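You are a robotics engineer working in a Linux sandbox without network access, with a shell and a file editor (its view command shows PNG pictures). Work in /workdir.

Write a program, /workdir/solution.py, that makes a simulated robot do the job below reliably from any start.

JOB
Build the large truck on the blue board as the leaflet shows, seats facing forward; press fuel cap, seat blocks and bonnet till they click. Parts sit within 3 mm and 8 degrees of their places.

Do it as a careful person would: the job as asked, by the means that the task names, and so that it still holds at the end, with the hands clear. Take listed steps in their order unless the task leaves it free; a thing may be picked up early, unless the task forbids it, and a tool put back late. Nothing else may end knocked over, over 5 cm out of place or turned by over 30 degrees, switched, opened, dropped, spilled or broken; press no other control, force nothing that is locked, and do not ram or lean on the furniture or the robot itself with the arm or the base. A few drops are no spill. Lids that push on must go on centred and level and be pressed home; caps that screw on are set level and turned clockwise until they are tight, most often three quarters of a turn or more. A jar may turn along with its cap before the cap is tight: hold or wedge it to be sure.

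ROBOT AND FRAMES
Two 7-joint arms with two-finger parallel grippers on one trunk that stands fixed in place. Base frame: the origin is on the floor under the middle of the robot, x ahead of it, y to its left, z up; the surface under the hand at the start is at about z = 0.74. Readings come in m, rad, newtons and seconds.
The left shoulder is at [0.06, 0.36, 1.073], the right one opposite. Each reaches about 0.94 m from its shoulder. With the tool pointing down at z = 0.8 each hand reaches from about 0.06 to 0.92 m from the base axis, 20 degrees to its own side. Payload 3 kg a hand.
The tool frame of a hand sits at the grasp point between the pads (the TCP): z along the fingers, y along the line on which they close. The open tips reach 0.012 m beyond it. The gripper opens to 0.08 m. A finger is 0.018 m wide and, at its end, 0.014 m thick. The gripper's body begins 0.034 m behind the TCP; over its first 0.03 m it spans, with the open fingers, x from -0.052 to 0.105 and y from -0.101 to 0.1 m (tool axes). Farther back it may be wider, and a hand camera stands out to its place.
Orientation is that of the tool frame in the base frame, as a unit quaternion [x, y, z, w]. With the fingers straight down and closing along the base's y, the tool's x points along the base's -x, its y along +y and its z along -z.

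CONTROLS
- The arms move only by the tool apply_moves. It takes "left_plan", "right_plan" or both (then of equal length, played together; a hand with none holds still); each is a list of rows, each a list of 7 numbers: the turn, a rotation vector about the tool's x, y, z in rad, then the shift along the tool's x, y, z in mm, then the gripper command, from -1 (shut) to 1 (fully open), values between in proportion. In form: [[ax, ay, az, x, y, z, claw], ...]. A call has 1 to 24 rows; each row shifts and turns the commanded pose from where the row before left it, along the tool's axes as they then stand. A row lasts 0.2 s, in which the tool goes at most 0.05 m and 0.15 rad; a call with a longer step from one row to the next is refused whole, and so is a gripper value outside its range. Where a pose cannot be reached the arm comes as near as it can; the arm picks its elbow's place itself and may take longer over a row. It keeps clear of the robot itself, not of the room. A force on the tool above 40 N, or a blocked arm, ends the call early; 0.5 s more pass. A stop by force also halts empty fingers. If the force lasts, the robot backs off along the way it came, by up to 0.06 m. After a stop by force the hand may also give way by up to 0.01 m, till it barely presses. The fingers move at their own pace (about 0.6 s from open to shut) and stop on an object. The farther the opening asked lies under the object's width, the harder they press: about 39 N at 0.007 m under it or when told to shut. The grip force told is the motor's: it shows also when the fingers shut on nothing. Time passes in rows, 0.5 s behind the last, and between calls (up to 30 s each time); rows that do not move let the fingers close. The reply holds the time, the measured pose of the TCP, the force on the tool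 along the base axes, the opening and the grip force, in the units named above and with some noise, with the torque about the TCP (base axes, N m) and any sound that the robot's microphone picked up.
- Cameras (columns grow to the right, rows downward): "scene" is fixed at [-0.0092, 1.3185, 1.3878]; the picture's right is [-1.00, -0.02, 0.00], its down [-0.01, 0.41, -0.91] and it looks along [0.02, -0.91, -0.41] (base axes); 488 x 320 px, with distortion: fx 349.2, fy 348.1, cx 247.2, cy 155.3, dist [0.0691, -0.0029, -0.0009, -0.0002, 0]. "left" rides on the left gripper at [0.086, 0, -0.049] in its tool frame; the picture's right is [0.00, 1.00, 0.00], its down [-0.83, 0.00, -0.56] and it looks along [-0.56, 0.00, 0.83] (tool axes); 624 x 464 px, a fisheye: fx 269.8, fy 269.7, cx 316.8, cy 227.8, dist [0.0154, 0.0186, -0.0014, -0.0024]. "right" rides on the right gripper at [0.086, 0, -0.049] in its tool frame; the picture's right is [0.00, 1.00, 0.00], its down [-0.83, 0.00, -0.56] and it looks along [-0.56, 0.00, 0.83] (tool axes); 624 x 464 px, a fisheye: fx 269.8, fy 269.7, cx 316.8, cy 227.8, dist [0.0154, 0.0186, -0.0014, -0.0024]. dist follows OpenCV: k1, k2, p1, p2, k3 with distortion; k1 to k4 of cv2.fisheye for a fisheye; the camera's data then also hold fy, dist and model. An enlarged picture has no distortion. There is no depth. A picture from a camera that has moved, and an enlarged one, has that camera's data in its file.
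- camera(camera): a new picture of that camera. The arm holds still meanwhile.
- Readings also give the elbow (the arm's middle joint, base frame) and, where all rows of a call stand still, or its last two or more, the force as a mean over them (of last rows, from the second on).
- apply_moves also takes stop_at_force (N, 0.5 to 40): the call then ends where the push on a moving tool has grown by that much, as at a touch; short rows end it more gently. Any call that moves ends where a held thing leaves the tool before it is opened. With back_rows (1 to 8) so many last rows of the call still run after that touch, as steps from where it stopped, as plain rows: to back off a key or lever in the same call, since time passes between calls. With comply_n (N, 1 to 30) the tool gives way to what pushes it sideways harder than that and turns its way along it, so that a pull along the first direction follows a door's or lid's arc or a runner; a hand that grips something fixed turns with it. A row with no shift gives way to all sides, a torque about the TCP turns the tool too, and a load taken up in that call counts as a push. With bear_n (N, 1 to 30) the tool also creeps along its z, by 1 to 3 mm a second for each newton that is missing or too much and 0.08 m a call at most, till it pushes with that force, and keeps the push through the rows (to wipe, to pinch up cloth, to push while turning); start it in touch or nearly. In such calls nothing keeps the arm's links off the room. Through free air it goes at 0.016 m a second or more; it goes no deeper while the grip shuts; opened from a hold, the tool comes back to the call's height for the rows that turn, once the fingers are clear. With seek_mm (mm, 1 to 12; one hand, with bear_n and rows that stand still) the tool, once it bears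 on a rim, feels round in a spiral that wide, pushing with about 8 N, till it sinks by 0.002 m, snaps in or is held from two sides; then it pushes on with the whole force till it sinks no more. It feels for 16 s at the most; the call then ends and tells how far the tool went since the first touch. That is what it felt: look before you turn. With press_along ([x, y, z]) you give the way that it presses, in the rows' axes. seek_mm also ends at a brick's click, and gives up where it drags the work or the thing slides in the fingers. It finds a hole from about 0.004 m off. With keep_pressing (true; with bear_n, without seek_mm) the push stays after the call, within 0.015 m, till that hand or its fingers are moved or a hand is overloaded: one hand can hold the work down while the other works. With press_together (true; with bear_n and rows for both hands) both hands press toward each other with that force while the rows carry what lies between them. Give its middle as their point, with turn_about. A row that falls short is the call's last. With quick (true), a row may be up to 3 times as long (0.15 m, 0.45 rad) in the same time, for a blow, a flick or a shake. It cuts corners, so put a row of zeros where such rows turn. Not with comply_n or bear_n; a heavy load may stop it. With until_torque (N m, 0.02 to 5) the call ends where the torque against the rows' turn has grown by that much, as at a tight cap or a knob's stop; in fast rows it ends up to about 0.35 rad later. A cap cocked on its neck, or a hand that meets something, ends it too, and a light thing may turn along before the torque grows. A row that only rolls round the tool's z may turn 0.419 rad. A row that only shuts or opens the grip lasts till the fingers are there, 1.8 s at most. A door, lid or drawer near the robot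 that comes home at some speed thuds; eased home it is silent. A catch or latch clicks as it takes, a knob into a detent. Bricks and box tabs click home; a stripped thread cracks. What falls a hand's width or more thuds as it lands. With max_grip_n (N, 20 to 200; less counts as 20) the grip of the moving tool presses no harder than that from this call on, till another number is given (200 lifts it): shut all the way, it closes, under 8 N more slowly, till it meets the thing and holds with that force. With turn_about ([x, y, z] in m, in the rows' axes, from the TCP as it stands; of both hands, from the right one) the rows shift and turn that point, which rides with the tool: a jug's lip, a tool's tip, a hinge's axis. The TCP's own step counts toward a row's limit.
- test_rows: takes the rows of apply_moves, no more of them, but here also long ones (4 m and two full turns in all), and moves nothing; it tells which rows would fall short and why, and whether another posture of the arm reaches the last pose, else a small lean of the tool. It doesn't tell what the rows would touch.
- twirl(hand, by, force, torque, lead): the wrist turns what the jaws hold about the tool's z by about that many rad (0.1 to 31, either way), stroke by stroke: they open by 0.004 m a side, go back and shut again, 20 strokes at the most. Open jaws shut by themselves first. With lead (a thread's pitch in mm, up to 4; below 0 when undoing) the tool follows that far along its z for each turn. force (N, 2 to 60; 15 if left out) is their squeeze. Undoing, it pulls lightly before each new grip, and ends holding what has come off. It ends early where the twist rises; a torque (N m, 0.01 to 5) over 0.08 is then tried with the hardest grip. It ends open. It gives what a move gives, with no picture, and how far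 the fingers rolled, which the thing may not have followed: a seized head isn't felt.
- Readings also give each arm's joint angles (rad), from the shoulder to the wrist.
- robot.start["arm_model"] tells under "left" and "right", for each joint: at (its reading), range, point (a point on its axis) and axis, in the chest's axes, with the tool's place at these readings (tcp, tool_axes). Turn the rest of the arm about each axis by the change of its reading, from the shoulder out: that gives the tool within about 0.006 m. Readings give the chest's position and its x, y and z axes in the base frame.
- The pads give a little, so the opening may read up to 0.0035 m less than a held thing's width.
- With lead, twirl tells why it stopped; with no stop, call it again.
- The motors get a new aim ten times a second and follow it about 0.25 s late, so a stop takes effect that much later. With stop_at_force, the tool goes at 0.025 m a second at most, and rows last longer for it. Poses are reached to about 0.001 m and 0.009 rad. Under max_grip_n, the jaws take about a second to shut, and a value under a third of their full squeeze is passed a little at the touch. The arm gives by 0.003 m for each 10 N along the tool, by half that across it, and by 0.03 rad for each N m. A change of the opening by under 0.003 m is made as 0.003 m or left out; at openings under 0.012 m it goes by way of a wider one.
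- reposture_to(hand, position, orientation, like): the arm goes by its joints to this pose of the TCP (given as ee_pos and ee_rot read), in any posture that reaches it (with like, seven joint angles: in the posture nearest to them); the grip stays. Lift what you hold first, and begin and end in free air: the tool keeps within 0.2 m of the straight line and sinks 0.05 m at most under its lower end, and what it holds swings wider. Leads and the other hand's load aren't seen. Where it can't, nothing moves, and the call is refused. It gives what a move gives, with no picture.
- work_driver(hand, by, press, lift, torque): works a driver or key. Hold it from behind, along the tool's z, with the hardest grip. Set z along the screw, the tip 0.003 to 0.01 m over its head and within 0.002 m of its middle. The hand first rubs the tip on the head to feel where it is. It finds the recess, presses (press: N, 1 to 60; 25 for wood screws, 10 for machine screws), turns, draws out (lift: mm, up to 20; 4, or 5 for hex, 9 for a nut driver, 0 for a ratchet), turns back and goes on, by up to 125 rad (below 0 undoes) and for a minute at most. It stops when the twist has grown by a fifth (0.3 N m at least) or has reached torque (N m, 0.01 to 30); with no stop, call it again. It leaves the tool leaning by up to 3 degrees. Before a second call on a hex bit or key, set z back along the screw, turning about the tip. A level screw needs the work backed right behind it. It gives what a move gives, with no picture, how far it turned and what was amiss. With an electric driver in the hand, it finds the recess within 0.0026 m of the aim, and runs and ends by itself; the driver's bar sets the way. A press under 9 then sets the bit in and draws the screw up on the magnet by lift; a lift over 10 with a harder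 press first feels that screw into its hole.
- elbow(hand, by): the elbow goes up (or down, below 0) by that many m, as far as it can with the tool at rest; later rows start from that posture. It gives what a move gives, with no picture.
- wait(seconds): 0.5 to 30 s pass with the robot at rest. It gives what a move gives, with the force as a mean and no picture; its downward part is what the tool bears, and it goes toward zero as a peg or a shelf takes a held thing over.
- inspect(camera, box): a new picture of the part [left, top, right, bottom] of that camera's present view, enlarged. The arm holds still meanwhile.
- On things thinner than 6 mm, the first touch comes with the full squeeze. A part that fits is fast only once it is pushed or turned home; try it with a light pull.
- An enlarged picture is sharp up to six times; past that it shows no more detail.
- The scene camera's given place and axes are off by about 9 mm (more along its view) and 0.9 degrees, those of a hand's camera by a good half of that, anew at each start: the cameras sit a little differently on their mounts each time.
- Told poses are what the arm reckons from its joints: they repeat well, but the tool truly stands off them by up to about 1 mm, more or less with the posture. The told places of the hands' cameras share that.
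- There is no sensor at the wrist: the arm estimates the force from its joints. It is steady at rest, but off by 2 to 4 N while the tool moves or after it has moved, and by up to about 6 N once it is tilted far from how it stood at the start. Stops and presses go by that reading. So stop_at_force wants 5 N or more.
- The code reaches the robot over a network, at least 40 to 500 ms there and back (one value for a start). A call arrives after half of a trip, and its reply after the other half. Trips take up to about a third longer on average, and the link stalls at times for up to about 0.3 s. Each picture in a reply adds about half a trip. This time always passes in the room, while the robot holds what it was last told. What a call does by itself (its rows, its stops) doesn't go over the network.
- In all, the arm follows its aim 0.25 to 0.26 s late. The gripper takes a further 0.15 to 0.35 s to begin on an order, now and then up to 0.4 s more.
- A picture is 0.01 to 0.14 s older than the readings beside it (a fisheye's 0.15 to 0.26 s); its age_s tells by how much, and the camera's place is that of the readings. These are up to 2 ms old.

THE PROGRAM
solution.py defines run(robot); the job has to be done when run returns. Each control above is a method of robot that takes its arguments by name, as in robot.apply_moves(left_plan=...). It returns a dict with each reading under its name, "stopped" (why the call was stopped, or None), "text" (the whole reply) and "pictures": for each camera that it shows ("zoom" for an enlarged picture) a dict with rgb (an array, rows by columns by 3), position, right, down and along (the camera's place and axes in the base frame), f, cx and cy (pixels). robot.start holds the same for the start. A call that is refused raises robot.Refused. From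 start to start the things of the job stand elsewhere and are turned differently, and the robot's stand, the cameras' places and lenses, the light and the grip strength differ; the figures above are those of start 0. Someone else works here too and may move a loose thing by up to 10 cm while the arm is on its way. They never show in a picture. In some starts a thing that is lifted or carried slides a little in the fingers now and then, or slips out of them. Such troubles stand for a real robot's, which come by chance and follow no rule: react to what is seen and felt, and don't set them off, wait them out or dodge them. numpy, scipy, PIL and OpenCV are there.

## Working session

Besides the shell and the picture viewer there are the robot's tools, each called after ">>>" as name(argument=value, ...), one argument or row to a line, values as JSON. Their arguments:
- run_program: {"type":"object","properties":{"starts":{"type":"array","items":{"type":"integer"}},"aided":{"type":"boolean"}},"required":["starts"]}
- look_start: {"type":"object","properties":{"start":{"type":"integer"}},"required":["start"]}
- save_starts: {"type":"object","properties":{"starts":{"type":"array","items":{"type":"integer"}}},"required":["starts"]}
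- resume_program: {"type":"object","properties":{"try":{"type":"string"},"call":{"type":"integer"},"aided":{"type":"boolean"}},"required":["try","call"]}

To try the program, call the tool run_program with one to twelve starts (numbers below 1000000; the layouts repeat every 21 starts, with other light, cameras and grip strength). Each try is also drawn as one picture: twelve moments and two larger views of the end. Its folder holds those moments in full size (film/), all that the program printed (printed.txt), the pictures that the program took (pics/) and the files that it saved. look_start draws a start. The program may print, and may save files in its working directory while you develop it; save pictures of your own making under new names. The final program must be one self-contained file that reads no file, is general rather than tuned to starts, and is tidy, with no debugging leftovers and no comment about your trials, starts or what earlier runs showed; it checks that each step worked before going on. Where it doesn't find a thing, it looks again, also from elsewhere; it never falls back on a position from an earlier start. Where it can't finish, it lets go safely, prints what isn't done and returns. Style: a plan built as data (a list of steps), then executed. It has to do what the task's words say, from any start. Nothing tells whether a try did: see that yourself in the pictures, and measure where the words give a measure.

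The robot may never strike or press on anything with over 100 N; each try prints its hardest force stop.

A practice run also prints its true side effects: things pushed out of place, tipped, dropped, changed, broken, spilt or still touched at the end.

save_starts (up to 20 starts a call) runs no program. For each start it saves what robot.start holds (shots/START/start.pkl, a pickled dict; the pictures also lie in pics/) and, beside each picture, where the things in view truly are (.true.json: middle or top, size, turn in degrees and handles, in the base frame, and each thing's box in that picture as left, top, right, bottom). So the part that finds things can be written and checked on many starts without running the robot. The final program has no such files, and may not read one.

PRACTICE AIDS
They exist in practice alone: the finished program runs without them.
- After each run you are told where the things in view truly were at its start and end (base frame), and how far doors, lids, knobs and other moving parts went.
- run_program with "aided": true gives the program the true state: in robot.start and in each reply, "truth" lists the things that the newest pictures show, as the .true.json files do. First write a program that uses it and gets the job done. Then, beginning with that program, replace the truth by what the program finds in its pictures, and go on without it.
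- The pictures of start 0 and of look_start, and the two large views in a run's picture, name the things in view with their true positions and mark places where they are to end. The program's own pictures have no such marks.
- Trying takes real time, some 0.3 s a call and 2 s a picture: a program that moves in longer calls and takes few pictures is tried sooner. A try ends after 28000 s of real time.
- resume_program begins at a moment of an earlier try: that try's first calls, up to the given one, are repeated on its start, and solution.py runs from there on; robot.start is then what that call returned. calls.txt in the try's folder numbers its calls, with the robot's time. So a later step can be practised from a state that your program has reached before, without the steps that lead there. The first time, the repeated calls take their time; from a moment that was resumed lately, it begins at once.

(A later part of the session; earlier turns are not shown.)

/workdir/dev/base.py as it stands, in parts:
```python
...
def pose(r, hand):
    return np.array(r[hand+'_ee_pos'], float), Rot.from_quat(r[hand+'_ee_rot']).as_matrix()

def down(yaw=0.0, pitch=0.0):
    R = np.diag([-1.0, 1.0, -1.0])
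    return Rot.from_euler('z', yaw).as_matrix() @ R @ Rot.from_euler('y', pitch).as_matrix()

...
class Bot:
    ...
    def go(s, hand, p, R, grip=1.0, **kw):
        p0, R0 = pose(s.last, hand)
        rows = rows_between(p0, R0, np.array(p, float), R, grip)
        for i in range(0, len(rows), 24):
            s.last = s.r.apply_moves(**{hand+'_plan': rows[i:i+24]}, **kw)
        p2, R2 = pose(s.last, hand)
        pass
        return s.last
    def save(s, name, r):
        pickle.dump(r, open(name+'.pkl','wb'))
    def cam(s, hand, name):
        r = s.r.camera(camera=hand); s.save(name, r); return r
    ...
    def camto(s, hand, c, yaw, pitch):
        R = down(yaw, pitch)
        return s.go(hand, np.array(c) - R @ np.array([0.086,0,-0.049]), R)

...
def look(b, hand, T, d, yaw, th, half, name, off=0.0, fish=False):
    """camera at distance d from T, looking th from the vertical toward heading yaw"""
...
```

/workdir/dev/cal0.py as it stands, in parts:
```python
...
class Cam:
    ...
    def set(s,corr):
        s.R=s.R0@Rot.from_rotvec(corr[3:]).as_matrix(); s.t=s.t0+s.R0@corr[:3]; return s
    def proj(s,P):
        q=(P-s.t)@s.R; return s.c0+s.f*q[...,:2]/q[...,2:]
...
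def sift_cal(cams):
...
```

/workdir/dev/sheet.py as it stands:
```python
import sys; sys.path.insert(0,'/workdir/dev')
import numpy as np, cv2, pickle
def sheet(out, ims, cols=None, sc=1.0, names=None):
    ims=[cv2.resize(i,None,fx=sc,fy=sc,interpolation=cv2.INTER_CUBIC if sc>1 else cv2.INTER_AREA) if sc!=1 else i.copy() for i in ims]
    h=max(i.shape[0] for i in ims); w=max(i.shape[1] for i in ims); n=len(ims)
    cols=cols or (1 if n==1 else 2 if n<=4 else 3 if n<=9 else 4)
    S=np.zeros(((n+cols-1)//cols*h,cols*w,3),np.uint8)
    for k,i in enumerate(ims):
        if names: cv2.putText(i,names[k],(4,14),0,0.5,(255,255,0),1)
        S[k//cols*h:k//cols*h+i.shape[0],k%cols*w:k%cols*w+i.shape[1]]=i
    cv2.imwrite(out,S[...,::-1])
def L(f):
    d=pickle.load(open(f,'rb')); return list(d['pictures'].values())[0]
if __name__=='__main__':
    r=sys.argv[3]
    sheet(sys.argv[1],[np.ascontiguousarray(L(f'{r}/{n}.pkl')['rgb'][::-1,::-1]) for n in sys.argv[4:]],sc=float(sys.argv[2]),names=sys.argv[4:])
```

```bash
cd /workdir; cat > dev/cal1.py <<'EOF'
from cal0 import *
def grid_obs(c, gx, gy, rng, z=0.745):
    xs=np.arange(0.26,0.60,0.02)+gx; ys=np.arange(-0.335,0.48,0.02)+gy
    P=[];T=[]
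    for x in xs:
        for y in ys:
            for k in (0.005,0.01,0.015):
                P+= [[x+k,y,z],[x,y+k,z]]; T+=[[1,0,0],[0,1,0]]
    P=np.array(P);T=np.array(T,float)
    ok=((P-c.t)@c.R[:,2])>0.05; P=P[ok];T=T[ok]
    uv=c.proj(P); ok=(uv>15).all(1)&(uv<609).all(1); P=P[ok];T=T[ok];uv=uv[ok]
    if len(P)==0: return None
    t=c.proj(P+T*1e-3)-uv; t/=np.linalg.norm(t,axis=1,keepdims=True); n=np.stack([-t[:,1],t[:,0]],1)
    s=np.arange(-rng-5,rng+5.01,0.5)
    im=cv2.GaussianBlur(c.rgb.astype(np.float32),(0,0),1.0)
    pr=0
    for k in (-2,0,2):
        q=(uv[:,None]+n[:,None]*s[None,:,None]+t[:,None]*k).astype(np.float32)
        pr=pr+cv2.remap(im,q[...,0],q[...,1],cv2.INTER_CUBIC)/3
    g=pr[...,0]+pr[...,1]
    rid=g[:,10:-10]-np.maximum(g[:,:-20],g[:,20:]); i=rid.argmax(1); a=np.arange(len(P))
    blue=((pr[...,2]-pr[...,0])>12).all(1)
    ok=blue&(rid[a,i]>15)&(i>0)&(i<rid.shape[1]-1)
    j=i+10; d=g[a,j-2]-2*g[a,j]+g[a,j+2]; ok&=d<0
    off=s[j]+0.5*(g[a,j-2]-g[a,j+2])/np.minimum(d,-1e-6)
    return P[ok],(uv+n*off[:,None])[ok],n[ok]
def calib(cams,x,gx=0,gy=0,verbose=True):
    p=np.r_[x,0,0,0,0]
    for rng in (8,4,3):
        O=[grid_obs(c.set(p[:6]),gx,gy,rng) for c in cams]
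        def res(p,split=False):
            o=[]
            for c,ob in zip(cams,O):
                if ob is None: o.append(np.zeros(0)); continue
                P,uv,n=ob; c.set(p[:6]); c.f=c.p['f']*(1+p[9])
                o.append(((c.proj(P+p[6:9])-uv)*n).sum(1)*np.linalg.norm(P-c.t,axis=1)/c.f*1000)
            return o if split else np.concatenate(o)
        p=least_squares(res,p,loss='cauchy',f_scale=0.5,x_scale=0.001).x
    print(np.round(p*1000,2))
    if verbose: print([(len(o),round(float(np.sqrt(np.mean(o**2))),2)) for o in res(p,True) if len(o)])
    return p,O
if __name__=='__main__':
    r='runs/006_start0'
    fs=[f for f in sorted(glob.glob(r+'/*.pkl')) if '/f_' not in f]
    cams=[Cam(L(f)) for f in fs]
    p,O=calib(cams,np.load('dev/x0.npy')); np.save('dev/x1.npy',p)
    for f,c,ob in zip(fs,cams,O):
        if 'cal_' not in f: continue
        P,uv,n=ob
        rs=lambda q:((c.set(p[:6]+q).proj(P)-uv)*n).sum(1)
        q=least_squares(rs,np.zeros(6),loss='cauchy',f_scale=0.5,x_scale=0.001).x
        print(os.path.basename(f),np.round(c.R0@q[:3]*1000,2),np.round(c.R0@q[3:]*1000,2),np.round(np.median(abs(rs(q))),2))
EOF
cd /workdir; python3 dev/cal1.py
```

```text
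[-0.54  1.54  0.51  0.93 -3.03  8.68  0.02 -0.35  0.13 -4.61]
[(22, 0.14), (36, 0.12), (26, 0.13), (40, 0.13), (68, 0.45), (31, 0.16), (272, 0.23), (862, 0.32), (504, 0.5), (796, 0.34), (195, 0.34), (833, 0.44), (238, 0.29), (782, 0.22), (485, 0.41), (5, 0.1), (21, 0.13), (12, 0.2), (3, 0.23), (3, 0.23), (34, 0.09), (109, 0.27), (169, 0.26), (50, 0.35), (195, 0.39), (2, 0.29), (52, 0.32), (68, 0.51), (65, 0.24), (61, 0.45), (304, 0.11), (31, 0.49), (31, 0.64), (20, 0.49), (71, 0.21), (25, 0.17), (24, 0.33), (14, 0.29), (20, 0.32), (65, 0.13), (46, 0.4), (23, 0.15), (34, 0.27), (33, 0.29), (50, 0.27), (28, 0.15), (17, 0.26), (31, 0.25), (99, 0.12)]
cal_-80_10.pkl [-0.37  1.15 -0.26] [-1.25 -0.39  0.93] 0.07
cal_-80_40.pkl [-1.14  1.08 -0.48] [-1.81 -0.43  1.49] 0.09
cal_0_10.pkl [0.38 0.67 0.19] [-0.6   0.22 -0.16] 0.1
cal_0_40.pkl [-0.43 -1.41  0.54] [ 4.4  -0.99  2.12] 0.13
cal_180_10.pkl [-0.32  0.73 -0.11] [-2.1  -0.93 -0.17] 0.12
cal_180_40.pkl [ 0.26  1.16 -0.11] [-1.94  0.75 -0.11] 0.17
cal_90_10.pkl [-0.29  1.02  0.14] [-1.6  -0.44 -0.01] 0.07
cal_90_40.pkl [-0.05  1.15 -0.06] [-1.5  -1.15  0.21] 0.11
```

```bash
cd /workdir; cat > dev/cal2.py <<'EOF'
from cal1 import *
r='runs/006_start0'
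fs=[f for f in sorted(glob.glob(r+'/cal*.pkl'))]
cams=[Cam(L(f)) for f in fs]
p=np.load('dev/x1.npy')
for c in cams: c.f*=1+p[9]
O=[grid_obs(c.set(p[:6]),0,0,3) for c in cams]
def res(q):
    o=[]
    for k,(c,(P,uv,n)) in enumerate(zip(cams,O)):
        c.set(p[:6]+q[5+6*k:11+6*k]); c.f=c.p['f']; u=(c.proj(P)-c.c0)/c.f
        u=u*(1+q[0]+q[4]*(u**2).sum(1,keepdims=True))*[1,1+q[3]]+q[1:3]
        o.append(((u*c.f+c.c0-uv)*n).sum(1))
    return np.concatenate(o)
for mask in ([1,0,0,0,0],[1,1,1,0,0],[1,1,1,1,1]):
    m=np.r_[mask,np.ones(48)]
    s=least_squares(lambda q:res(q*m),np.zeros(5+48),loss='cauchy',f_scale=0.3,x_scale=0.001)
    print(np.round(s.x[:5]*m[:5]*1000,2),s.cost,np.median(abs(s.fun)))
print(np.round(s.x[5:].reshape(-1,6)*1000,1))
EOF
python3 dev/cal2.py
```

```text
[ 0.72 -0.    0.    0.   -0.  ] 62.260188409866785 0.07753439915381288
[ 0.15 -0.5  -0.36  0.   -0.  ] 62.11278778959693 0.07815473740541774
[ 73.53  -0.2  102.6  -25.79   0.35] 61.97102292979698 0.07957676671390951
[[ -0.2  31.2 -33.1 -26.1  -0.1  -0.8]
 [ -0.7   7.4 -31.7 -78.6  -0.1  -1. ]
 [  0.6  32.6 -33.1 -25.3  -1.   -0.2]
 [ -2.    9.  -31.5 -77.    5.5   1.9]
 [ -1.1  32.4 -32.8 -24.5   1.9   0.9]
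 [ -1.4   8.6 -31.1 -77.    1.2   1.6]
 [  0.1  33.5 -32.6 -23.   -0.6  -0.3]
 [ -0.2   9.3 -30.3 -75.8  -0.5  -1. ]]
```

```bash
cd /workdir; cat > dev/tri.py <<'EOF'
from cal1 import *
def load_cams(r,names,x,gx=0,gy=0):
    C={}
    for n in names:
        c=Cam(L(f'{r}/{n}.pkl'),x)
        q=np.zeros(6)
        for rng in (8,3):
            ob=grid_obs(c.set(x+q),gx,gy,rng)
            if ob is None or len(ob[0])==0: break
            P,uv,nn=ob
            q=least_squares(lambda q:np.r_[((c.set(x+q).proj(P)-uv)*nn).sum(1),q[:3]/0.003,q[3:]/0.004],q,loss='cauchy',f_scale=0.6,x_scale=0.001).x
        c.corr=x+q; C[n]=c.set(x+q)
    return C
def tri(obs):
    A=np.zeros((3,3));b=np.zeros(3)
    for c,uv in obs:
        d=c.ray(uv); M=np.eye(3)-np.outer(d,d); A+=M; b+=M@c.t
    return np.linalg.solve(A,b)
def picker(C,names,sc,cols):
    T=int(round(624*sc))
    def pk(*pts):
        obs=[]
        for x,y in pts:
            k=int(y//T)*cols+int(x//T); obs.append((C[names[k]],623.5-np.array([x%T+0.5,y%T+0.5])/sc))
        return tri(obs)
    return pk
if __name__=='__main__':
    r='runs/006_start0'
    fs=[f for f in sorted(glob.glob(r+'/*.pkl')) if '/f_' not in f]
    x=np.load('dev/x1.npy')[:6]; x[2]-=0.0012
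    names='t2_0_0 t1_0_0 t0_0_0 t2_0_35 t1_0_35 t0_0_35 t2_0_65 t1_0_65 t0_0_65'.split()
    C=load_cams(r,names,x); pk=picker(C,names,0.85,3)
    def show(n,*p):
        P=pk(*p); print(n,np.round([(0.065-P[1])*1000,(P[0]-0.46)*1000,(P[2]-0.745)*1000],1))
    show('RL pocket rl',(581,116),(609,684),(618,1274))
    show('RL pocket fr',(685,224),(693,760),(697,1310))
    show('FL pocket rl',(756,114),(762,683),(767,1272))
    show('FR pocket fr',(861,425),(870,937),(880,1404))
    show('pocket bottom FL rl',(763,694),(767,1287))
    show('dash rl',(929,117),(918,684),(918,1271))
    show('dash rr',(932,421),(948,934),(966,1402))
    show('dash fl',(979,117),(963,684),(962,1271))
    show('Bpillar outer rear',(746,520),(738,962),(741,1346))
    show('Bpillar inner front',(799,482),(800,930),(806,1331))
    show('Bpillar groove',(761,493),(755,940))
    show('Bpillar groove2',(761,509),(755,953))
    show('Apillar',(986,480),(1000,928),(1009,1328))
    show('Apillar groove',(1001,491),(1019,940))
    show('front slot rl',(1193,55),(1210,595),(1221,1179))
    show('front slot fr',(1211,483),(1197,927),(1196,1313))
    show('front wall rl',(1179,14),(1202,572),(1213,1170))
    show('front wall rr',(1180,523),(1155,966),(1152,1333))
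    show('front wall fr',(1226,523),(1209,966),(1208,1333))
    show('fender fr',(1526,521),(1566,965),(1569,1333))
    show('fender inner front',(1524,433),(1547,874),(1543,1289))
    show('bay fr',(1511,419),(1529,860),(1524,1281))
    show('bay rl',(1225,118),(1235,629),(1244,1191))
    show('eng frame outer fr',(1467,351),(1473,838))
    show('eng frame outer rl',(1260,185),(1263,708),(1268,1257))
    show('eng frame inner rl',(1278,203),(1280,722),(1284,1263))
    show('eng frame inner fr',(1448,334),(1454,824))
    show('bay floor',(1233,128),(1240,685))
    show('rear slot rl',(374,58),(349,589),(351,1172))
    show('rear slot fr',(394,487),(406,918),(409,1303))
    show('stub top',(296,488),(292,901),(294,1273))
    show('post top',(215,273),(208,718),(215,1210))
    show('bed rl',(77,122),(90,626),(106,1187))
    show('bed fr',(361,425),(362,856),(370,1277))
    show('bed floor rl',(87,131),(98,663),(107,1229))
    show('rear corner r',(62,527),(15,965),(17,1328))
    show('bumper',(10,1468),(29,1010))
    show('hub',(209,1024),(208,1483))
    show('hubf',(1374,1026),(1379,1489))
EOF
python3 dev/tri.py
```

```text
RL pocket rl [-52.   48.5  36.3]
RL pocket fr [-23.7  18.2  36.8]
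FL pocket rl [-4.  48.5 36.4]
FR pocket fr [ 24.2 -37.8  37.2]
pocket bottom FL rl [-4.2 49.1 30.8]
dash rl [44.1 47.1 36.8]
dash rr [ 44. -37.  37.]
dash fl [58.  47.  36.7]
Bpillar outer rear [ -6.4 -56.   62.3]
Bpillar inner front [  6.8 -47.4  61. ]
Bpillar groove [ -2.6 -49.9  62.3]
Bpillar groove2 [ -2.5 -53.5  63.7]
Apillar [ 51.2 -47.1  61.2]
Apillar groove [ 55.4 -50.   61.7]
front slot rl [63.8 57.4 65.7]
front slot fr [ 68.5 -46.9  65.8]
front wall rl [60.5 67.3 65.9]
front wall rr [ 60.8 -56.2  66. ]
front wall fr [ 71.9 -56.3  65.9]
fender fr [144.8 -56.4  65.1]
fender inner front [144.4 -35.   65.6]
bay fr [141.  -31.5  66.1]
bay rl [71.9 42.1 66.4]
eng frame outer fr [132.9 -16.3  50.6]
eng frame outer rl [79.2 27.1 50.8]
eng frame inner rl [84.  22.3 50.6]
eng frame inner fr [128.3 -11.9  50.3]
bay floor [71.4 42.8 43.8]
rear slot rl [-67.6  57.5  65.5]
rear slot fr [-63.9 -46.9  66.2]
stub top [-87.9 -45.7  72.5]
post top [-106.8    5.3   70.3]
bed rl [-140.7   42.2   66.2]
bed fr [-71.4 -31.8  66. ]
bed floor rl [-141.1   41.8   52.8]
rear corner r [-144.3  -56.2   65.8]
bumper [-150.9  -52.5   29.8]
hub [-107.1  -55.7   27.5]
hubf [107.1 -55.4  27. ]
```

```bash
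cd /workdir; cat dev/base.py > solution.py; cat >> solution.py <<'EOF'

def run(robot):
    b = Bot(robot)
    log = []
    cam0, zoom0 = b.cam, b.zoom
    def zoom(hand, box, name):
        r = b.r.inspect(camera=hand, box=list(map(int,box))); r['state'] = b.last; b.save(name, r); return r
    b.zoom = zoom
    b.camto('right', [0.35, -0.6, 1.15], 0, 0.0)
    C = np.array([0.44, 0.33, 0.77])
    for yaw in (0, 90, -90, -180):
        look(b, 'left', C, 0.36, yaw, 15, 130, f'cal_{yaw}_15', off=-8)
    for nm, T, h, d, V in [('door',[0.485,0.31,0.781],65,0.22,((-180,50),(-90,55),(0,55),(0,5))), ('back',[0.355,0.359,0.774],85,0.23,((0,40),(-90,5),(-90,45),(90,50))),
                  ('wind',[0.355,0.446,0.774],85,0.23,((90,45),(0,40),(-90,5),(-90,55))), ('dash',[0.261,0.241,0.772],70,0.22,((-180,55),(-90,50),(-90,5),(0,45),(90,50))),
                  ('seat',[0.348,0.263,0.766],48,0.2,((90,45),(0,55),(-90,5),(-90,45),(-180,50))), ('seatb',[0.38,0.478,0.76],48,0.2,((-150,50),(-60,65),(-60,5),(30,50)))]:
        for yaw, th in V:
            look(b, 'left', T, d, yaw, th, h, f'{nm}_{yaw}_{th}')
    look(b, 'left', [0.75,0.05,0.85], 0.5, -40, 60, 150, 'leaf_a', off=-10)
    look(b, 'left', [0.75,0.05,0.85], 0.5, -80, 60, 150, 'leaf_b', off=-10)
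    H = np.array([0.45, -0.12, 0.98])
    b.go('right', H, down(0), grip=0.0)
    look(b, 'left', H+[0,0,0.04], 0.36, -90, 88, 120, 'hand_y', off=-12); b.go('right', H, down(np.pi/2), grip=0.0)
    look(b, 'left', H+[0,0,0.04], 0.36, -90, 88, 120, 'hand_x', off=-12)
    look(b, 'left', H+[0,0,0.0], 0.28, -90, 90, 55, 'fing_x', off=-12); b.go('right', H, down(0), grip=0.0)
    look(b, 'left', H+[0,0,0.0], 0.28, -90, 90, 55, 'fing_y', off=-12)
    look(b, 'left', H+[0,0,0.15], 0.55, -90, 88, 150, 'arm_y', off=-12)
    print(robot.test_rows(right_plan=[[0,0,0,0,0,100,1],[0,1.2,0,0,0,0,1],[0,0,3,0,0,0,1],[0,0,0,0,-700,0,1]]))
EOF
```

```text
(no output)
```

>>> run_program(
  starts=[0],
)

```text
start 0: the program ran to its end; ended at 182 s after 135 calls; force stops 0; side effects: none; picture: runs/007_start0/film.png
truly, at the start (base frame, m): black dashboard middle [0.261, 0.241, 0.772], turned 14.0 degrees; green truck seat middle [0.38, 0.478, 0.76], turned 30.0 degrees; green truck seat middle [0.348, 0.263, 0.766], turned -98.0 degrees; green truck seat middle [0.273, -0.137, 0.766], turned -77.0 degrees; green truck seat middle [0.573, 0.12, 0.76], turned 94.0 degrees; grey engine block middle [0.571, -0.311, 0.754], turned 76.0 degrees; truck windscreen middle [0.355, 0.446, 0.774], turned -90.0 degrees; cab back panel middle [0.355, 0.359, 0.774], turned -90.0 degrees; cab door panel middle [0.55, 0.42, 0.781], turned -90.0 degrees; cab door panel middle [0.55, 0.31, 0.781], turned -90.0 degrees; cab door panel middle [0.485, 0.42, 0.781], turned -90.0 degrees; cab door panel middle [0.485, 0.31, 0.781], turned -90.0 degrees; cab roof middle [0.323, -0.284, 0.756], turned -78.0 degrees; large spare tyre middle [0.547, -0.196, 0.755], turned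 -86.0 degrees; red fuel cap middle [0.27, 0.101, 0.752], turned 36.0 degrees; slotted seat block middle [0.483, -0.302, 0.754], turned -72.0 degrees
truly, at the end (base frame, m): black dashboard middle [0.261, 0.241, 0.772], turned 14.0 degrees; green truck seat middle [0.38, 0.478, 0.76], turned 30.0 degrees; green truck seat middle [0.348, 0.263, 0.766], turned -98.0 degrees; green truck seat middle [0.273, -0.137, 0.766], turned -77.0 degrees; green truck seat middle [0.573, 0.12, 0.76], turned 94.0 degrees; grey engine block middle [0.571, -0.311, 0.754], turned 76.0 degrees; truck windscreen middle [0.355, 0.446, 0.774], turned -90.0 degrees; cab back panel middle [0.355, 0.359, 0.774], turned -90.0 degrees; cab door panel middle [0.55, 0.42, 0.781], turned -90.0 degrees; cab door panel middle [0.55, 0.31, 0.781], turned -90.0 degrees; cab door panel middle [0.485, 0.42, 0.781], turned -90.0 degrees; cab door panel middle [0.485, 0.31, 0.781], turned -90.0 degrees; cab roof middle [0.323, -0.284, 0.756], turned -78.0 degrees; large spare tyre middle [0.547, -0.196, 0.755], turned -86.0 degrees; red fuel cap middle [0.27, 0.101, 0.752], turned 36.0 degrees; slotted seat block middle [0.483, -0.302, 0.754], turned -72.0 degrees
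back_0_40 short [ 0.034 -0.007  0.011]
wind_0_40 short [ 0.034 -0.041 -0.004]
dash_-90_50 short [ 0.024 -0.021 -0.002]
dash_-90_5 short [ 0.025  0.081 -0.017]
dash_0_45 short [ 0.087  0.048 -0.007]
seat_0_55 short [ 0.053 -0.038  0.007]
seat_-90_5 short [-0.013 -0.004 -0.008]
seat_-90_45 short [-0.013 -0.085 -0.002]
seatb_30_50 short [0.008 0.001 0.001]
{'stopped': None, 'text': 'right hand would fall short: row 3, 4 (row 3: joint 2, 7 at its end (1 is at the shoulder); short by 0.001 m and 0.384 rad; no clear posture reaches the last pose from here)', 'right hand would fall short': 'row 3, 4 (row 3: joint 2, 7 at its end (1 is at the shoulder); short by 0.001 m and 0.384 rad; no clear posture reaches the last pose from here)', 'pictures': {}}
```

```bash
cd /workdir; python3 dev/sheet.py /tmp/a.png 0.8 runs/007_start0 door_-180_50 door_-90_55 door_0_55 back_-90_45 back_90_50 back_-90_5 wind_90_45 wind_-90_55 wind_-90_5; python3 dev/sheet.py /tmp/b.png 0.8 runs/007_start0 dash_-180_55 dash_-90_50 dash_90_50 hand_y hand_x fing_x fing_y arm_y leaf_b
```

```text
(no output)
```

View /tmp/a.png

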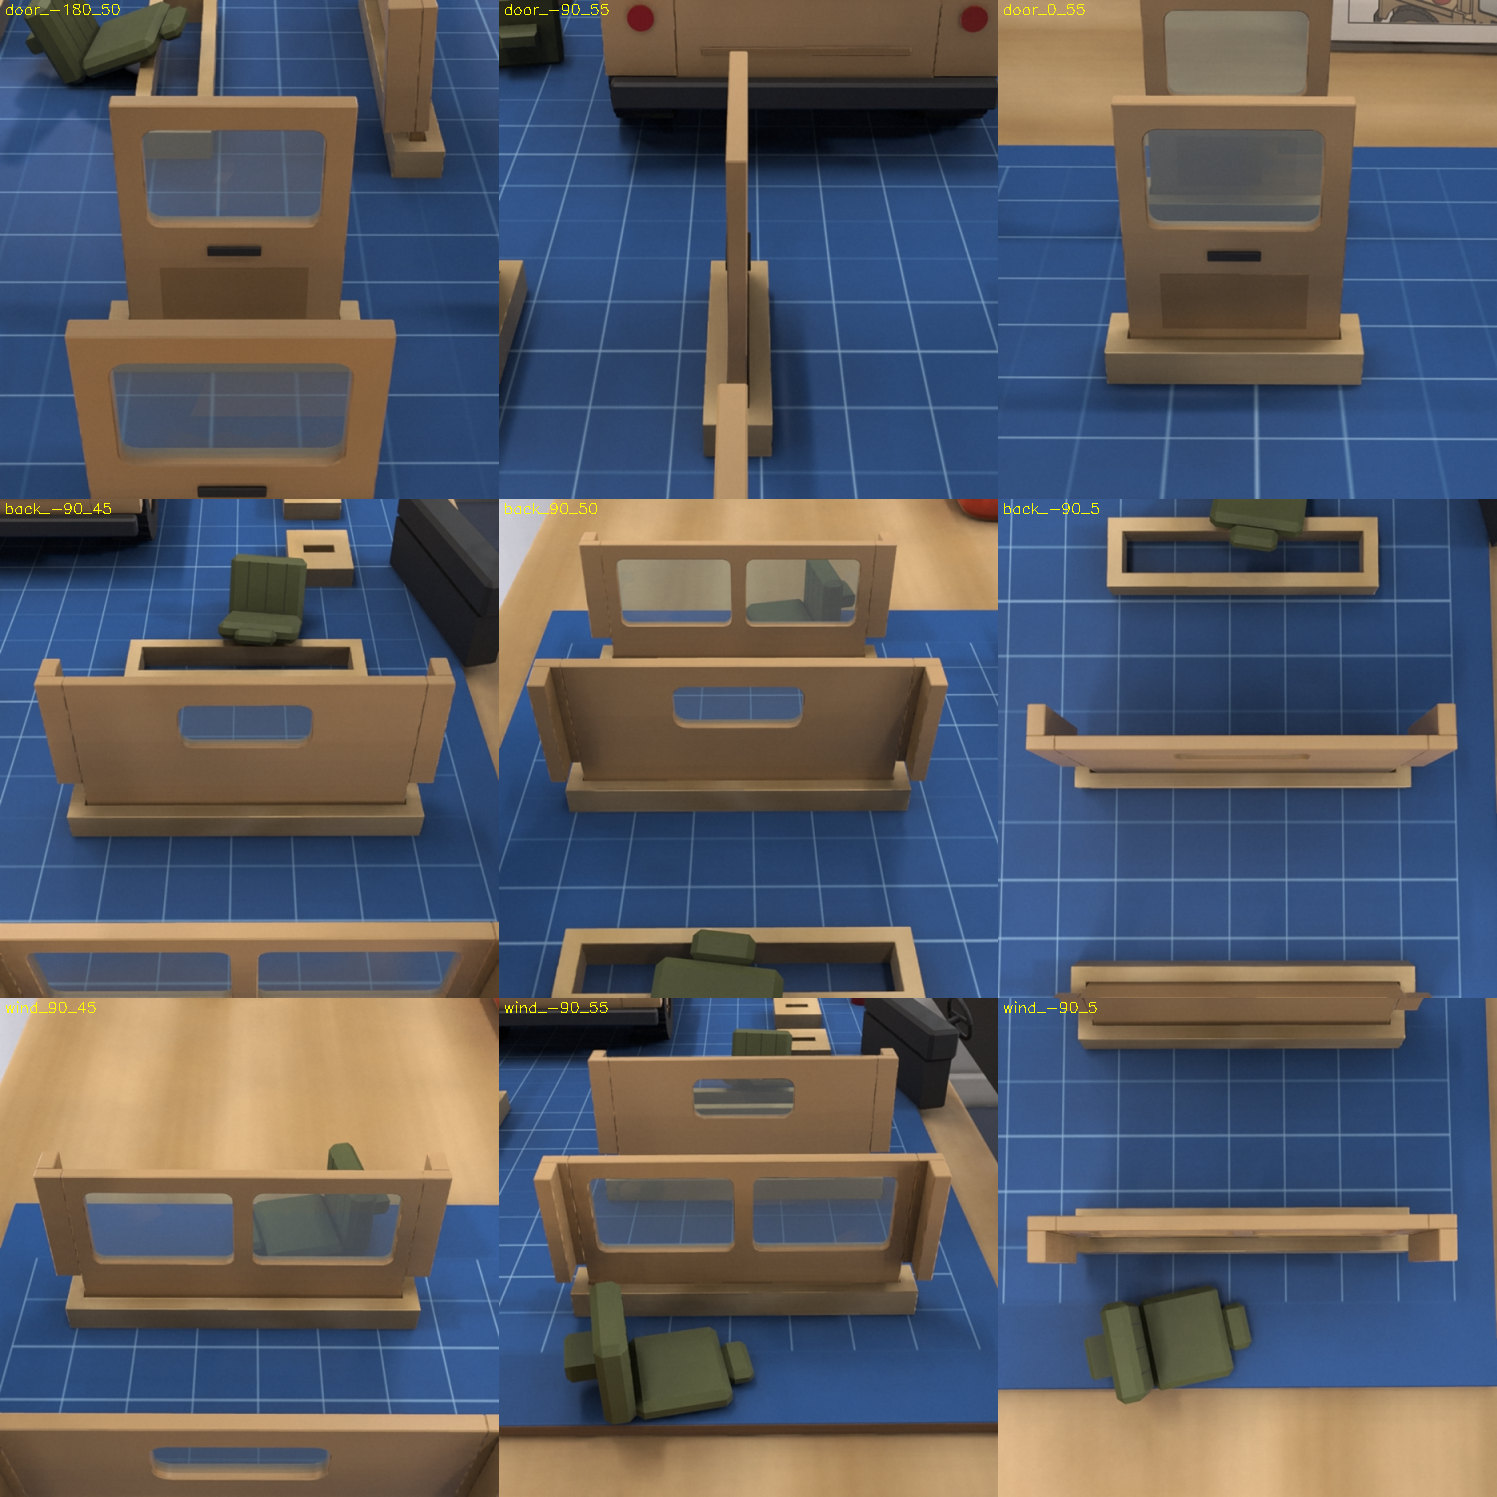

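View /tmp/b.png

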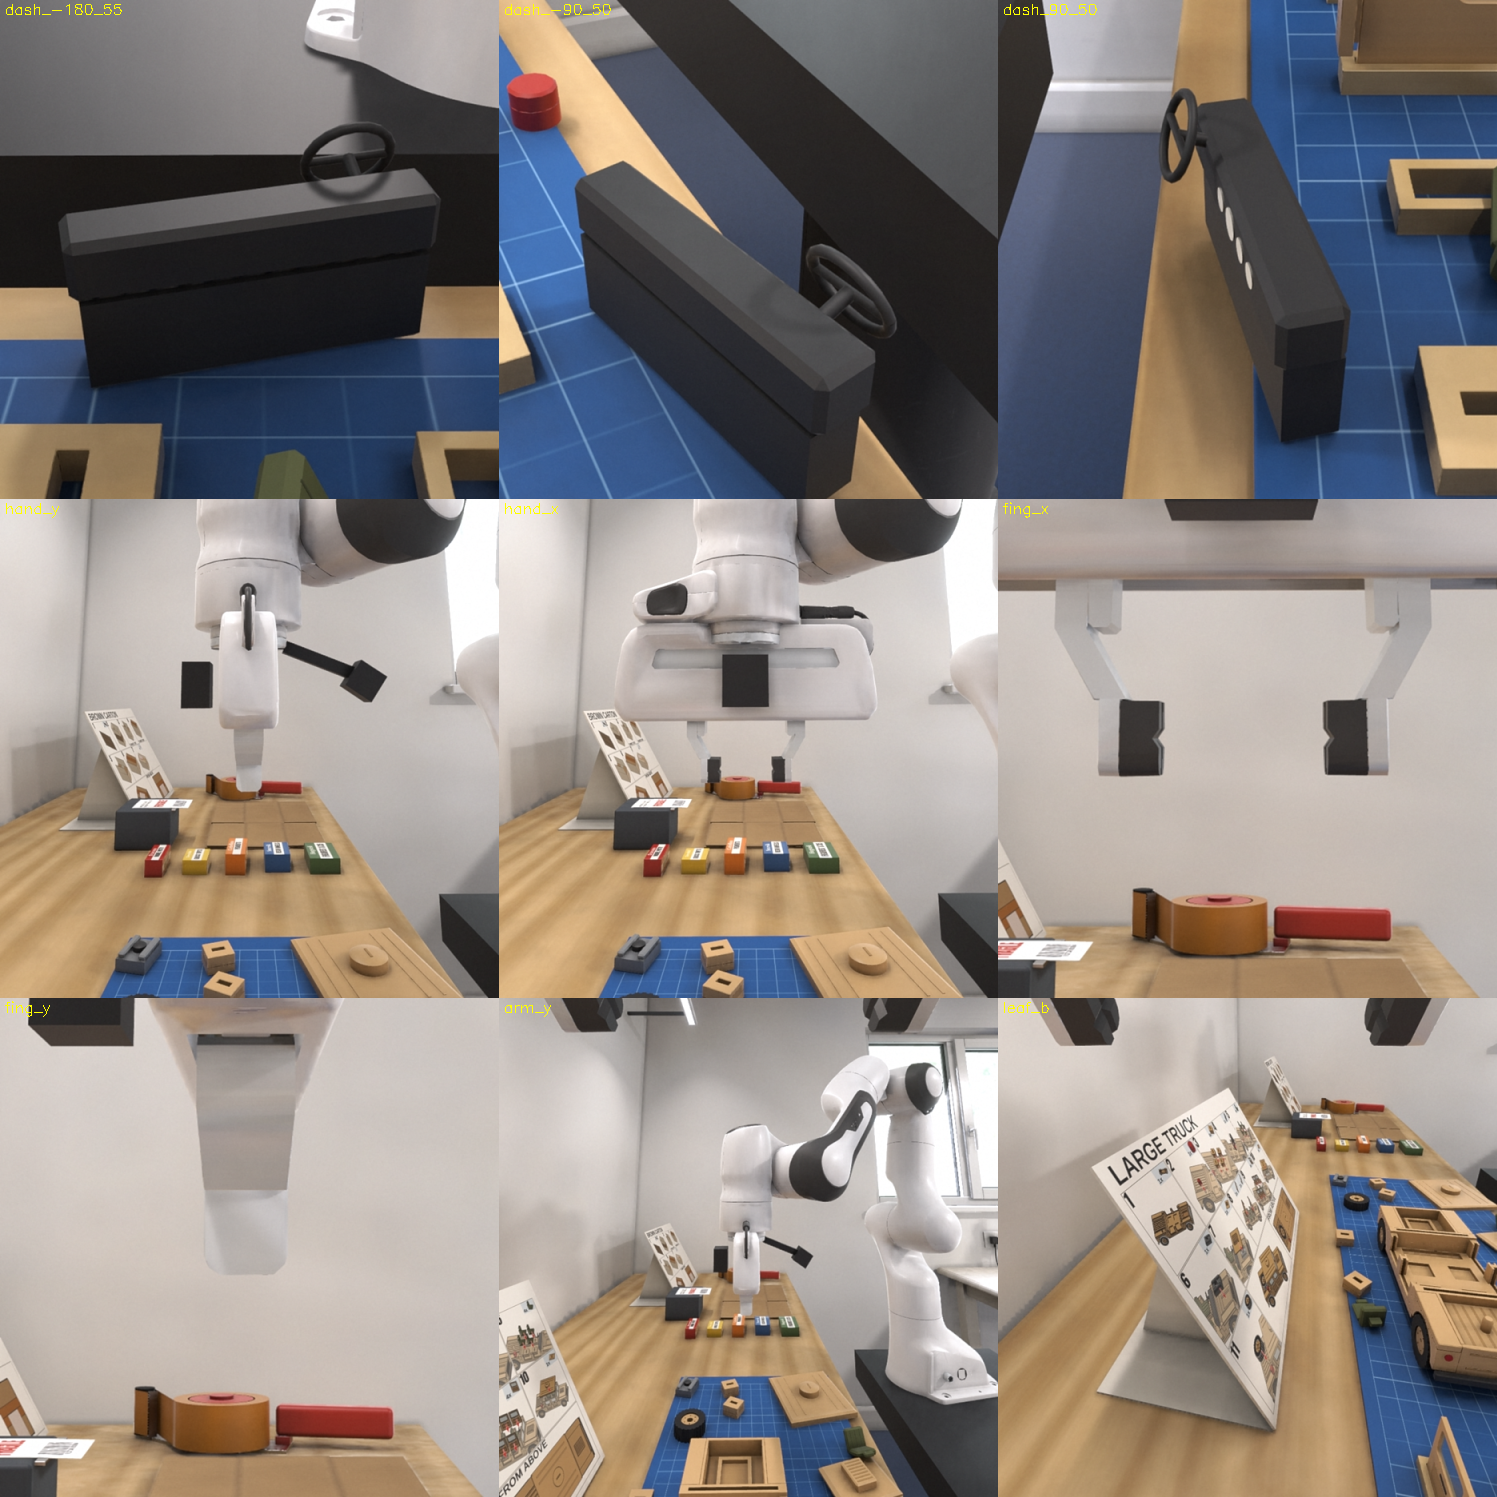

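```bash
cd /workdir; cat > dev/tri2.py <<'EOF'
from tri import *
r='runs/007_start0'
if not os.path.exists('dev/x1l.npy'):
    cams=[Cam(L(f)) for f in sorted(glob.glob(r+'/cal_*.pkl')+glob.glob(r+'/back_*.pkl'))]
    x=sift_cal(cams); p,O=calib(cams,x); np.save('dev/x1l.npy',p)
x=np.load('dev/x1l.npy')[:6]
names='door_-180_50 door_-90_55 door_0_55 back_-90_45 back_90_50 back_-90_5 wind_90_45 wind_-90_55 wind_-90_5'.split()
C=load_cams(r,names,x); pk=picker(C,names,0.8,3)
def T(P): return np.round([(0.065-P[1])*1000,(P[0]-0.465)*1000,(P[2]-0.745)*1000],1)
def show(n,*p): print(n,T(pk(*p)))
show('door top a',(1113,97),(357,99)); show('door top b',(1355,97),(110,99)); show('door top side',(726,161),(357,97))
show('door win tl',(1144,129),(327,131)); 
show('stand top',(1105,352),(771,424)); show('stand top far',(1358,315),(711,262))
show('back top outer',(35,683),(942,659),(1026,748));show('back top outer2',(455,683),(534,659),(1457,748))
show('back wing tip',(40,660),(947,682),(1028,704));show('back wing tip in',(59,660),(927,682),(1045,704))
show('back wing bottom',(57,783),(913,764))
show('back stand',(67,815),(1075,783)); show('back stand b',(910,789),(1078,768))
show('back win',(178,722),(803,702));show('back win top',(245,705),(738,686))
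show('dash stand outer',(130,640),(1108,518),(913,927));show('dash stand inner',(143,647),(1124,532),(892,941))
show('dash stand outer2',(362,640),(1377,518),(566,929))
show('wind top',(34,1177),(944,1155),(1456,1215));show('wind top2',(451,1178),(541,1156),(1028,1217))
show('wind wing',(39,1152),(950,1173),(1457,1259))
show('wind stand',(66,1307),(1409,1208)); show('wind stand2',(573,1291),(1077,1249))
show('wind win out',(83,1205),(895,1190));show('wind win in',(233,1205),(753,1190))
names='dash_-180_55 dash_-90_50 dash_90_50 hand_y hand_x fing_x fing_y arm_y leaf_b'.split()
C=load_cams(r,names[:3],x); C.update({n:Cam(L(f'{r}/{n}.pkl'),x) for n in names[3:]}); pk=picker(C,names,0.8,3)
def D(n,*p):
    P=pk(*p)-[0.261,0.241,0.745]; print(n,np.round(Rot.from_euler('z',-14,degrees=True).apply(P)*1000,1))
D('dash foot',(91,387),(590,309),(1340,430)); D('dash top',(66,214),(623,162),(1277,318));D('dash top f',(68,228),(582,177),(1342,308))
D('dash shoulder',(82,300),(583,233),(1345,359)); D('wheel',(349,153),(850,291),(1179,135)); D('top2',(423,181),(822,378),(1247,99))
def plane(n,x,y,yy=-0.12):
    k=int(y//499)*3+int(x//499); c=C[names[k]]; d=c.ray(623.5-np.array([x%499+0.5,y%499+0.5])/0.8); P=c.t+d*(yy-c.t[1])/d[1]
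    print(n,np.round((P-[0.45,-0.12,0.98])[[0,2]]*1000,1),end='; ')
for n,x,y in [('boxa',181,662),('boxb',213,708),('cam bottom',368,702),('cam out',386,678),('cam top',362,660),('cam in',340,686),('stalk',286,647),('flangeL',197,625),('flangeR',299,625),('link6',305,585),('l5',400,563)]: plane(n,x,y)
print()
for n,x,y in [('bodyL',219,720),('bodyR',279,720),('bodytop',225,612)]: plane(n,x,y,-0.03)
print()
for n,x,y in [('bodyL',614,700),('bodyR',878,700),('bot',745,720),('top',640,625),('pilot',634,600),('pilot top',650,585),('cable',872,622),('cable top',850,606)]: plane(n,x,y)
plane('box',722,706,-0.07);plane('box',768,655,-0.07)
print()
for n,x,y in [('tipout',1099,773),('tipin',1164,773),('knee',1099,699),('padtop',1164,702),('elbow',1056,627),('base',1056,580),('basein',1121,628),('rtip',1388,773),('rin',1325,773),('groove',1152,739)]: plane(n,x,y,-0.111)
print()
for n,x,y in [('tip',205,1265),('tip',287,1265),('end',245,1274),('knee',203,1190),('base',197,1045),('base',297,1045)]: plane(n,x,y,-0.085 if y>1100 else -0.075)
print()
C['leaf_a']=Cam(L(f'{r}/leaf_a.pkl'),x)
c=C['leaf_b']
def ray(x,y): return c.ray(623.5-np.array([x%499+0.5,y%499+0.5])/0.8)
def gnd(x,y): d=ray(x,y); return c.t+d*(0.74-c.t[2])/d[2]
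A,B,F=gnd(1276,1428),gnd(1300,1212),gnd(1098,1392); print('leaf',A,B,F)
u=(B-A)/np.linalg.norm(B-A); d=ray(1092,1166); P=c.t+d*((A-c.t)@u)/(d@u); print(P, P-A)
EOF
python3 dev/tri2.py; python3 dev/sheet.py /tmp/a.png 0.62 runs/007_start0 seat_90_45 seat_0_55 seat_-90_5 seat_-90_45 seat_-180_50 seatb_-150_50 seatb_-60_65 seatb_30_50
```

```text
2055 321 [ 0.01 -2.68 -4.95  0.71 -8.64  4.64]
[-0.6  -2.66 -4.9   0.57 -5.63  0.73  0.45  1.12 -1.62  1.99]
[(150, 0.42), (159, 0.13), (173, 0.2), (159, 0.58), (815, 0.3), (820, 0.17), (711, 0.24), (743, 0.22)]
door top a [-269.9   20.3   71.7]
door top b [-220.5   20.5   71.8]
door top side [-270.1   21.8   72.5]
door win tl [-264.1   20.6   64.2]
stand top [-275.3   12.9    9.7]
stand top far [-214.8   27.6    9.3]
back top outer [-298.2  -49.6   57.7]
back top outer2 [-298.6 -169.9   57.7]
back wing tip [-286.6  -49.7   57.3]
back wing tip in [-286.6  -55.1   57.4]
back wing bottom [-298.9  -50.1   16. ]
back stand [-306.4  -52.3    9.2]
back stand b [-300.7  -50.9    2.3]
back win [-297.9  -89.7   42.2]
back win top [-297.5 -109.8   48.6]
dash stand outer [-224.2  -65.3   23.3]
dash stand inner [-224.8  -69.8   18.2]
dash stand outer2 [-224.3 -154.2   23.1]
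wind top [-376.8 -169.8   57.6]
wind top2 [-376.8  -49.9   58. ]
wind wing [-388.5 -169.7   57.7]
wind stand [-368.2 -167.2   10.1]
wind stand2 [-381.8  -53.2   10.4]
wind win out [-377.7 -157.    46. ]
wind win in [-377.8 -112.8   46.3]
dash foot [ 14.6 -41.4   1.3]
dash top [ -0.5 -41.7  41.3]
dash top f [ 11.6 -42.1  43.1]
dash shoulder [ 13.8 -41.4  26.4]
wheel [-8.  28.4 42.8]
top2 [12.4 40.8 43.2]
boxa [53.5 79.1]; boxb [27.3 42.6]; cam bottom [-96.1  46.9]; cam out [-111.5   65.9]; cam top [-92.8  80.4]; cam in [-74.3  59.6]; stalk [-31.5  91.1]; flangeL [ 41.1 109.3]; flangeR [-42.5 109.2]; link6 [-48.2 142.9]; l5 [-128.5  161.8]; 
bodyL [16.8 37.3]; bodyR [-18.9  37.2]; bodytop [ 13.7 102.7]; 
bodyL [105.6  48. ]; bodyR [-104.7   47.5]; bot [ 1.4 32.2]; top [ 87.2 108.5]; pilot [ 93.  129.4]; pilot top [ 80.2 142.1]; cable [-103.   110.6]; cable top [-85.5 124. ]; box [16.9 43.9]; box [-15.   78.8]; 
tipout [ 34.5 -13. ]; tipin [ 19.2 -13. ]; knee [35.   4.2]; padtop [19.5  3.5]; elbow [45.8 21.2]; base [46.2 32.6]; basein [30.1 21. ]; rtip [-33.4 -13. ]; rin [-18.6 -13. ]; groove [22.2 -5.1]; 
tip [  9.2 -11.6]; tip [ -8.2 -11.6]; end [  0.7 -13.5]; knee [9.8 4.1]; base [10.9 34. ]; base [-10.3  34. ]; Traceback (most recent call last):
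  File "/workdir/dev/tri2.py", line 45, in <module>
    C['leaf_a']=Cam(L(f'{r}/leaf_a.pkl'),x)
                ~~~^^^^^^^^^^^^^^^^^^^^^^^^
  File "/workdir/dev/cal0.py", line 10, in __init__
    s.set(corr)
    ~~~~~^^^^^^
  File "/workdir/dev/cal0.py", line 12, in set
    s.R=s.R0@Rot.from_rotvec(corr[3:]).as_matrix(); s.t=s.t0+s.R0@corr[:3]; return s
                             ~~~~^^^^
TypeError: 'int' object is not subscriptable
```

```bash
cd /workdir
cat dev/base.py > solution.py; cat >> solution.py <<'EOF'

def run(robot):
    b = Bot(robot)
    def say(tag, hand='right', ref=None):
        p, R = pose(b.last, hand)
        print(tag, 't%.1f'%b.last['t'], np.round((p-ref)*1000,1), b.last[hand+'_ee_rot'], 'F', b.last[hand+'_force'], b.last[hand+'_opening'], b.last['stopped'])
    P = np.array([0.42,-0.17,0.80])
    b.go('left', [0.4,0.45,1.05], down(0))
    b.go('right', P+[0,0,0.1], down(0), grip=-1); b.go('right', P, down(0), grip=-1); say('arrive', ref=P)
    b.last = robot.wait(seconds=0.5); say('wait', ref=P)
    b.last = robot.wait(seconds=1.0); say('wait', ref=P)
    for i in range(3):
        b.last = robot.apply_moves(right_plan=[[0,0,0,0,0,0,-1]]); say('zero', ref=P)
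    for i in range(4):
        b.last = robot.apply_moves(right_plan=[[0,0,0,0.3,0,0,-1]]); say('x.3', ref=P)
    for i in range(3):
        b.last = robot.apply_moves(right_plan=[[0,0,0,0,0.3,0,-1],[0,0,0,0,0,0,-1]]); say('y.3', ref=P)
    b.last = robot.apply_moves(right_plan=[[0,0,0,0,0,5,-1]]*12, stop_at_force=6); say('touch', ref=P); print(b.last['text'])
    b.last = robot.apply_moves(right_plan=[[0,0,0,0,0,0,-1]]*3); say('zero', ref=P)
    b.last = robot.apply_moves(right_plan=[[0,0,0,0,0,1,-1]]*12, stop_at_force=20); say('touch20', ref=P)
    b.last = robot.apply_moves(right_plan=[[0,0,0,0,0,0,-1]]*8, bear_n=25); say('bear25', ref=P); print(b.last['text'][:300])
    b.last = robot.apply_moves(right_plan=[[0,0,0,0,0,-10,-1]]); say('up10', ref=P)
    for g in (-0.5,-0.45,-0.8,-0.85,0):
        b.last = robot.apply_moves(right_plan=[[0,0,0,0,0,0,g]]); say('g%.2f'%g, ref=P)
    b.go('right', [0.42,-0.17,0.98], down(0), grip=-0.2)
    H = np.array([0.45,0.0,0.98])
    RR = down(np.pi/2, -np.radians(50)); RL = down(-np.pi/2, -np.radians(50))
    b.go('right', H+[0,-0.06,0], RR, grip=-0.2); b.go('left', H+[0,0.15,0.05], RL, grip=-0.2); b.go('left', H+[0,0.015,0], RL, grip=-0.2)
    for d in (0.04,0.03,0.025,0.02,0.015):
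        b.go('right', H+[0,-d,0], RR, grip=-0.2, stop_at_force=8); say('par %.3f'%d, ref=H+[0,-d,0])
    b.cam('right','par')
    b.go('right', H+[0,-0.10,0.05], RR, grip=-0.2)
    RR = RR @ Rot.from_euler('z', np.pi/2).as_matrix()
    b.go('right', H+[0,-0.10,0.05], RR, grip=-0.6)
    for d in (0.04,0.03,0.02,0.01,0.0):
        b.go('right', H+[0,-d,0], RR, grip=-0.6, stop_at_force=8); say('cross %.3f'%d, ref=H+[0,-d,0])
    print(b.last['text'])
    b.cam('right','cross')
EOF
```

```text
(no output)
```

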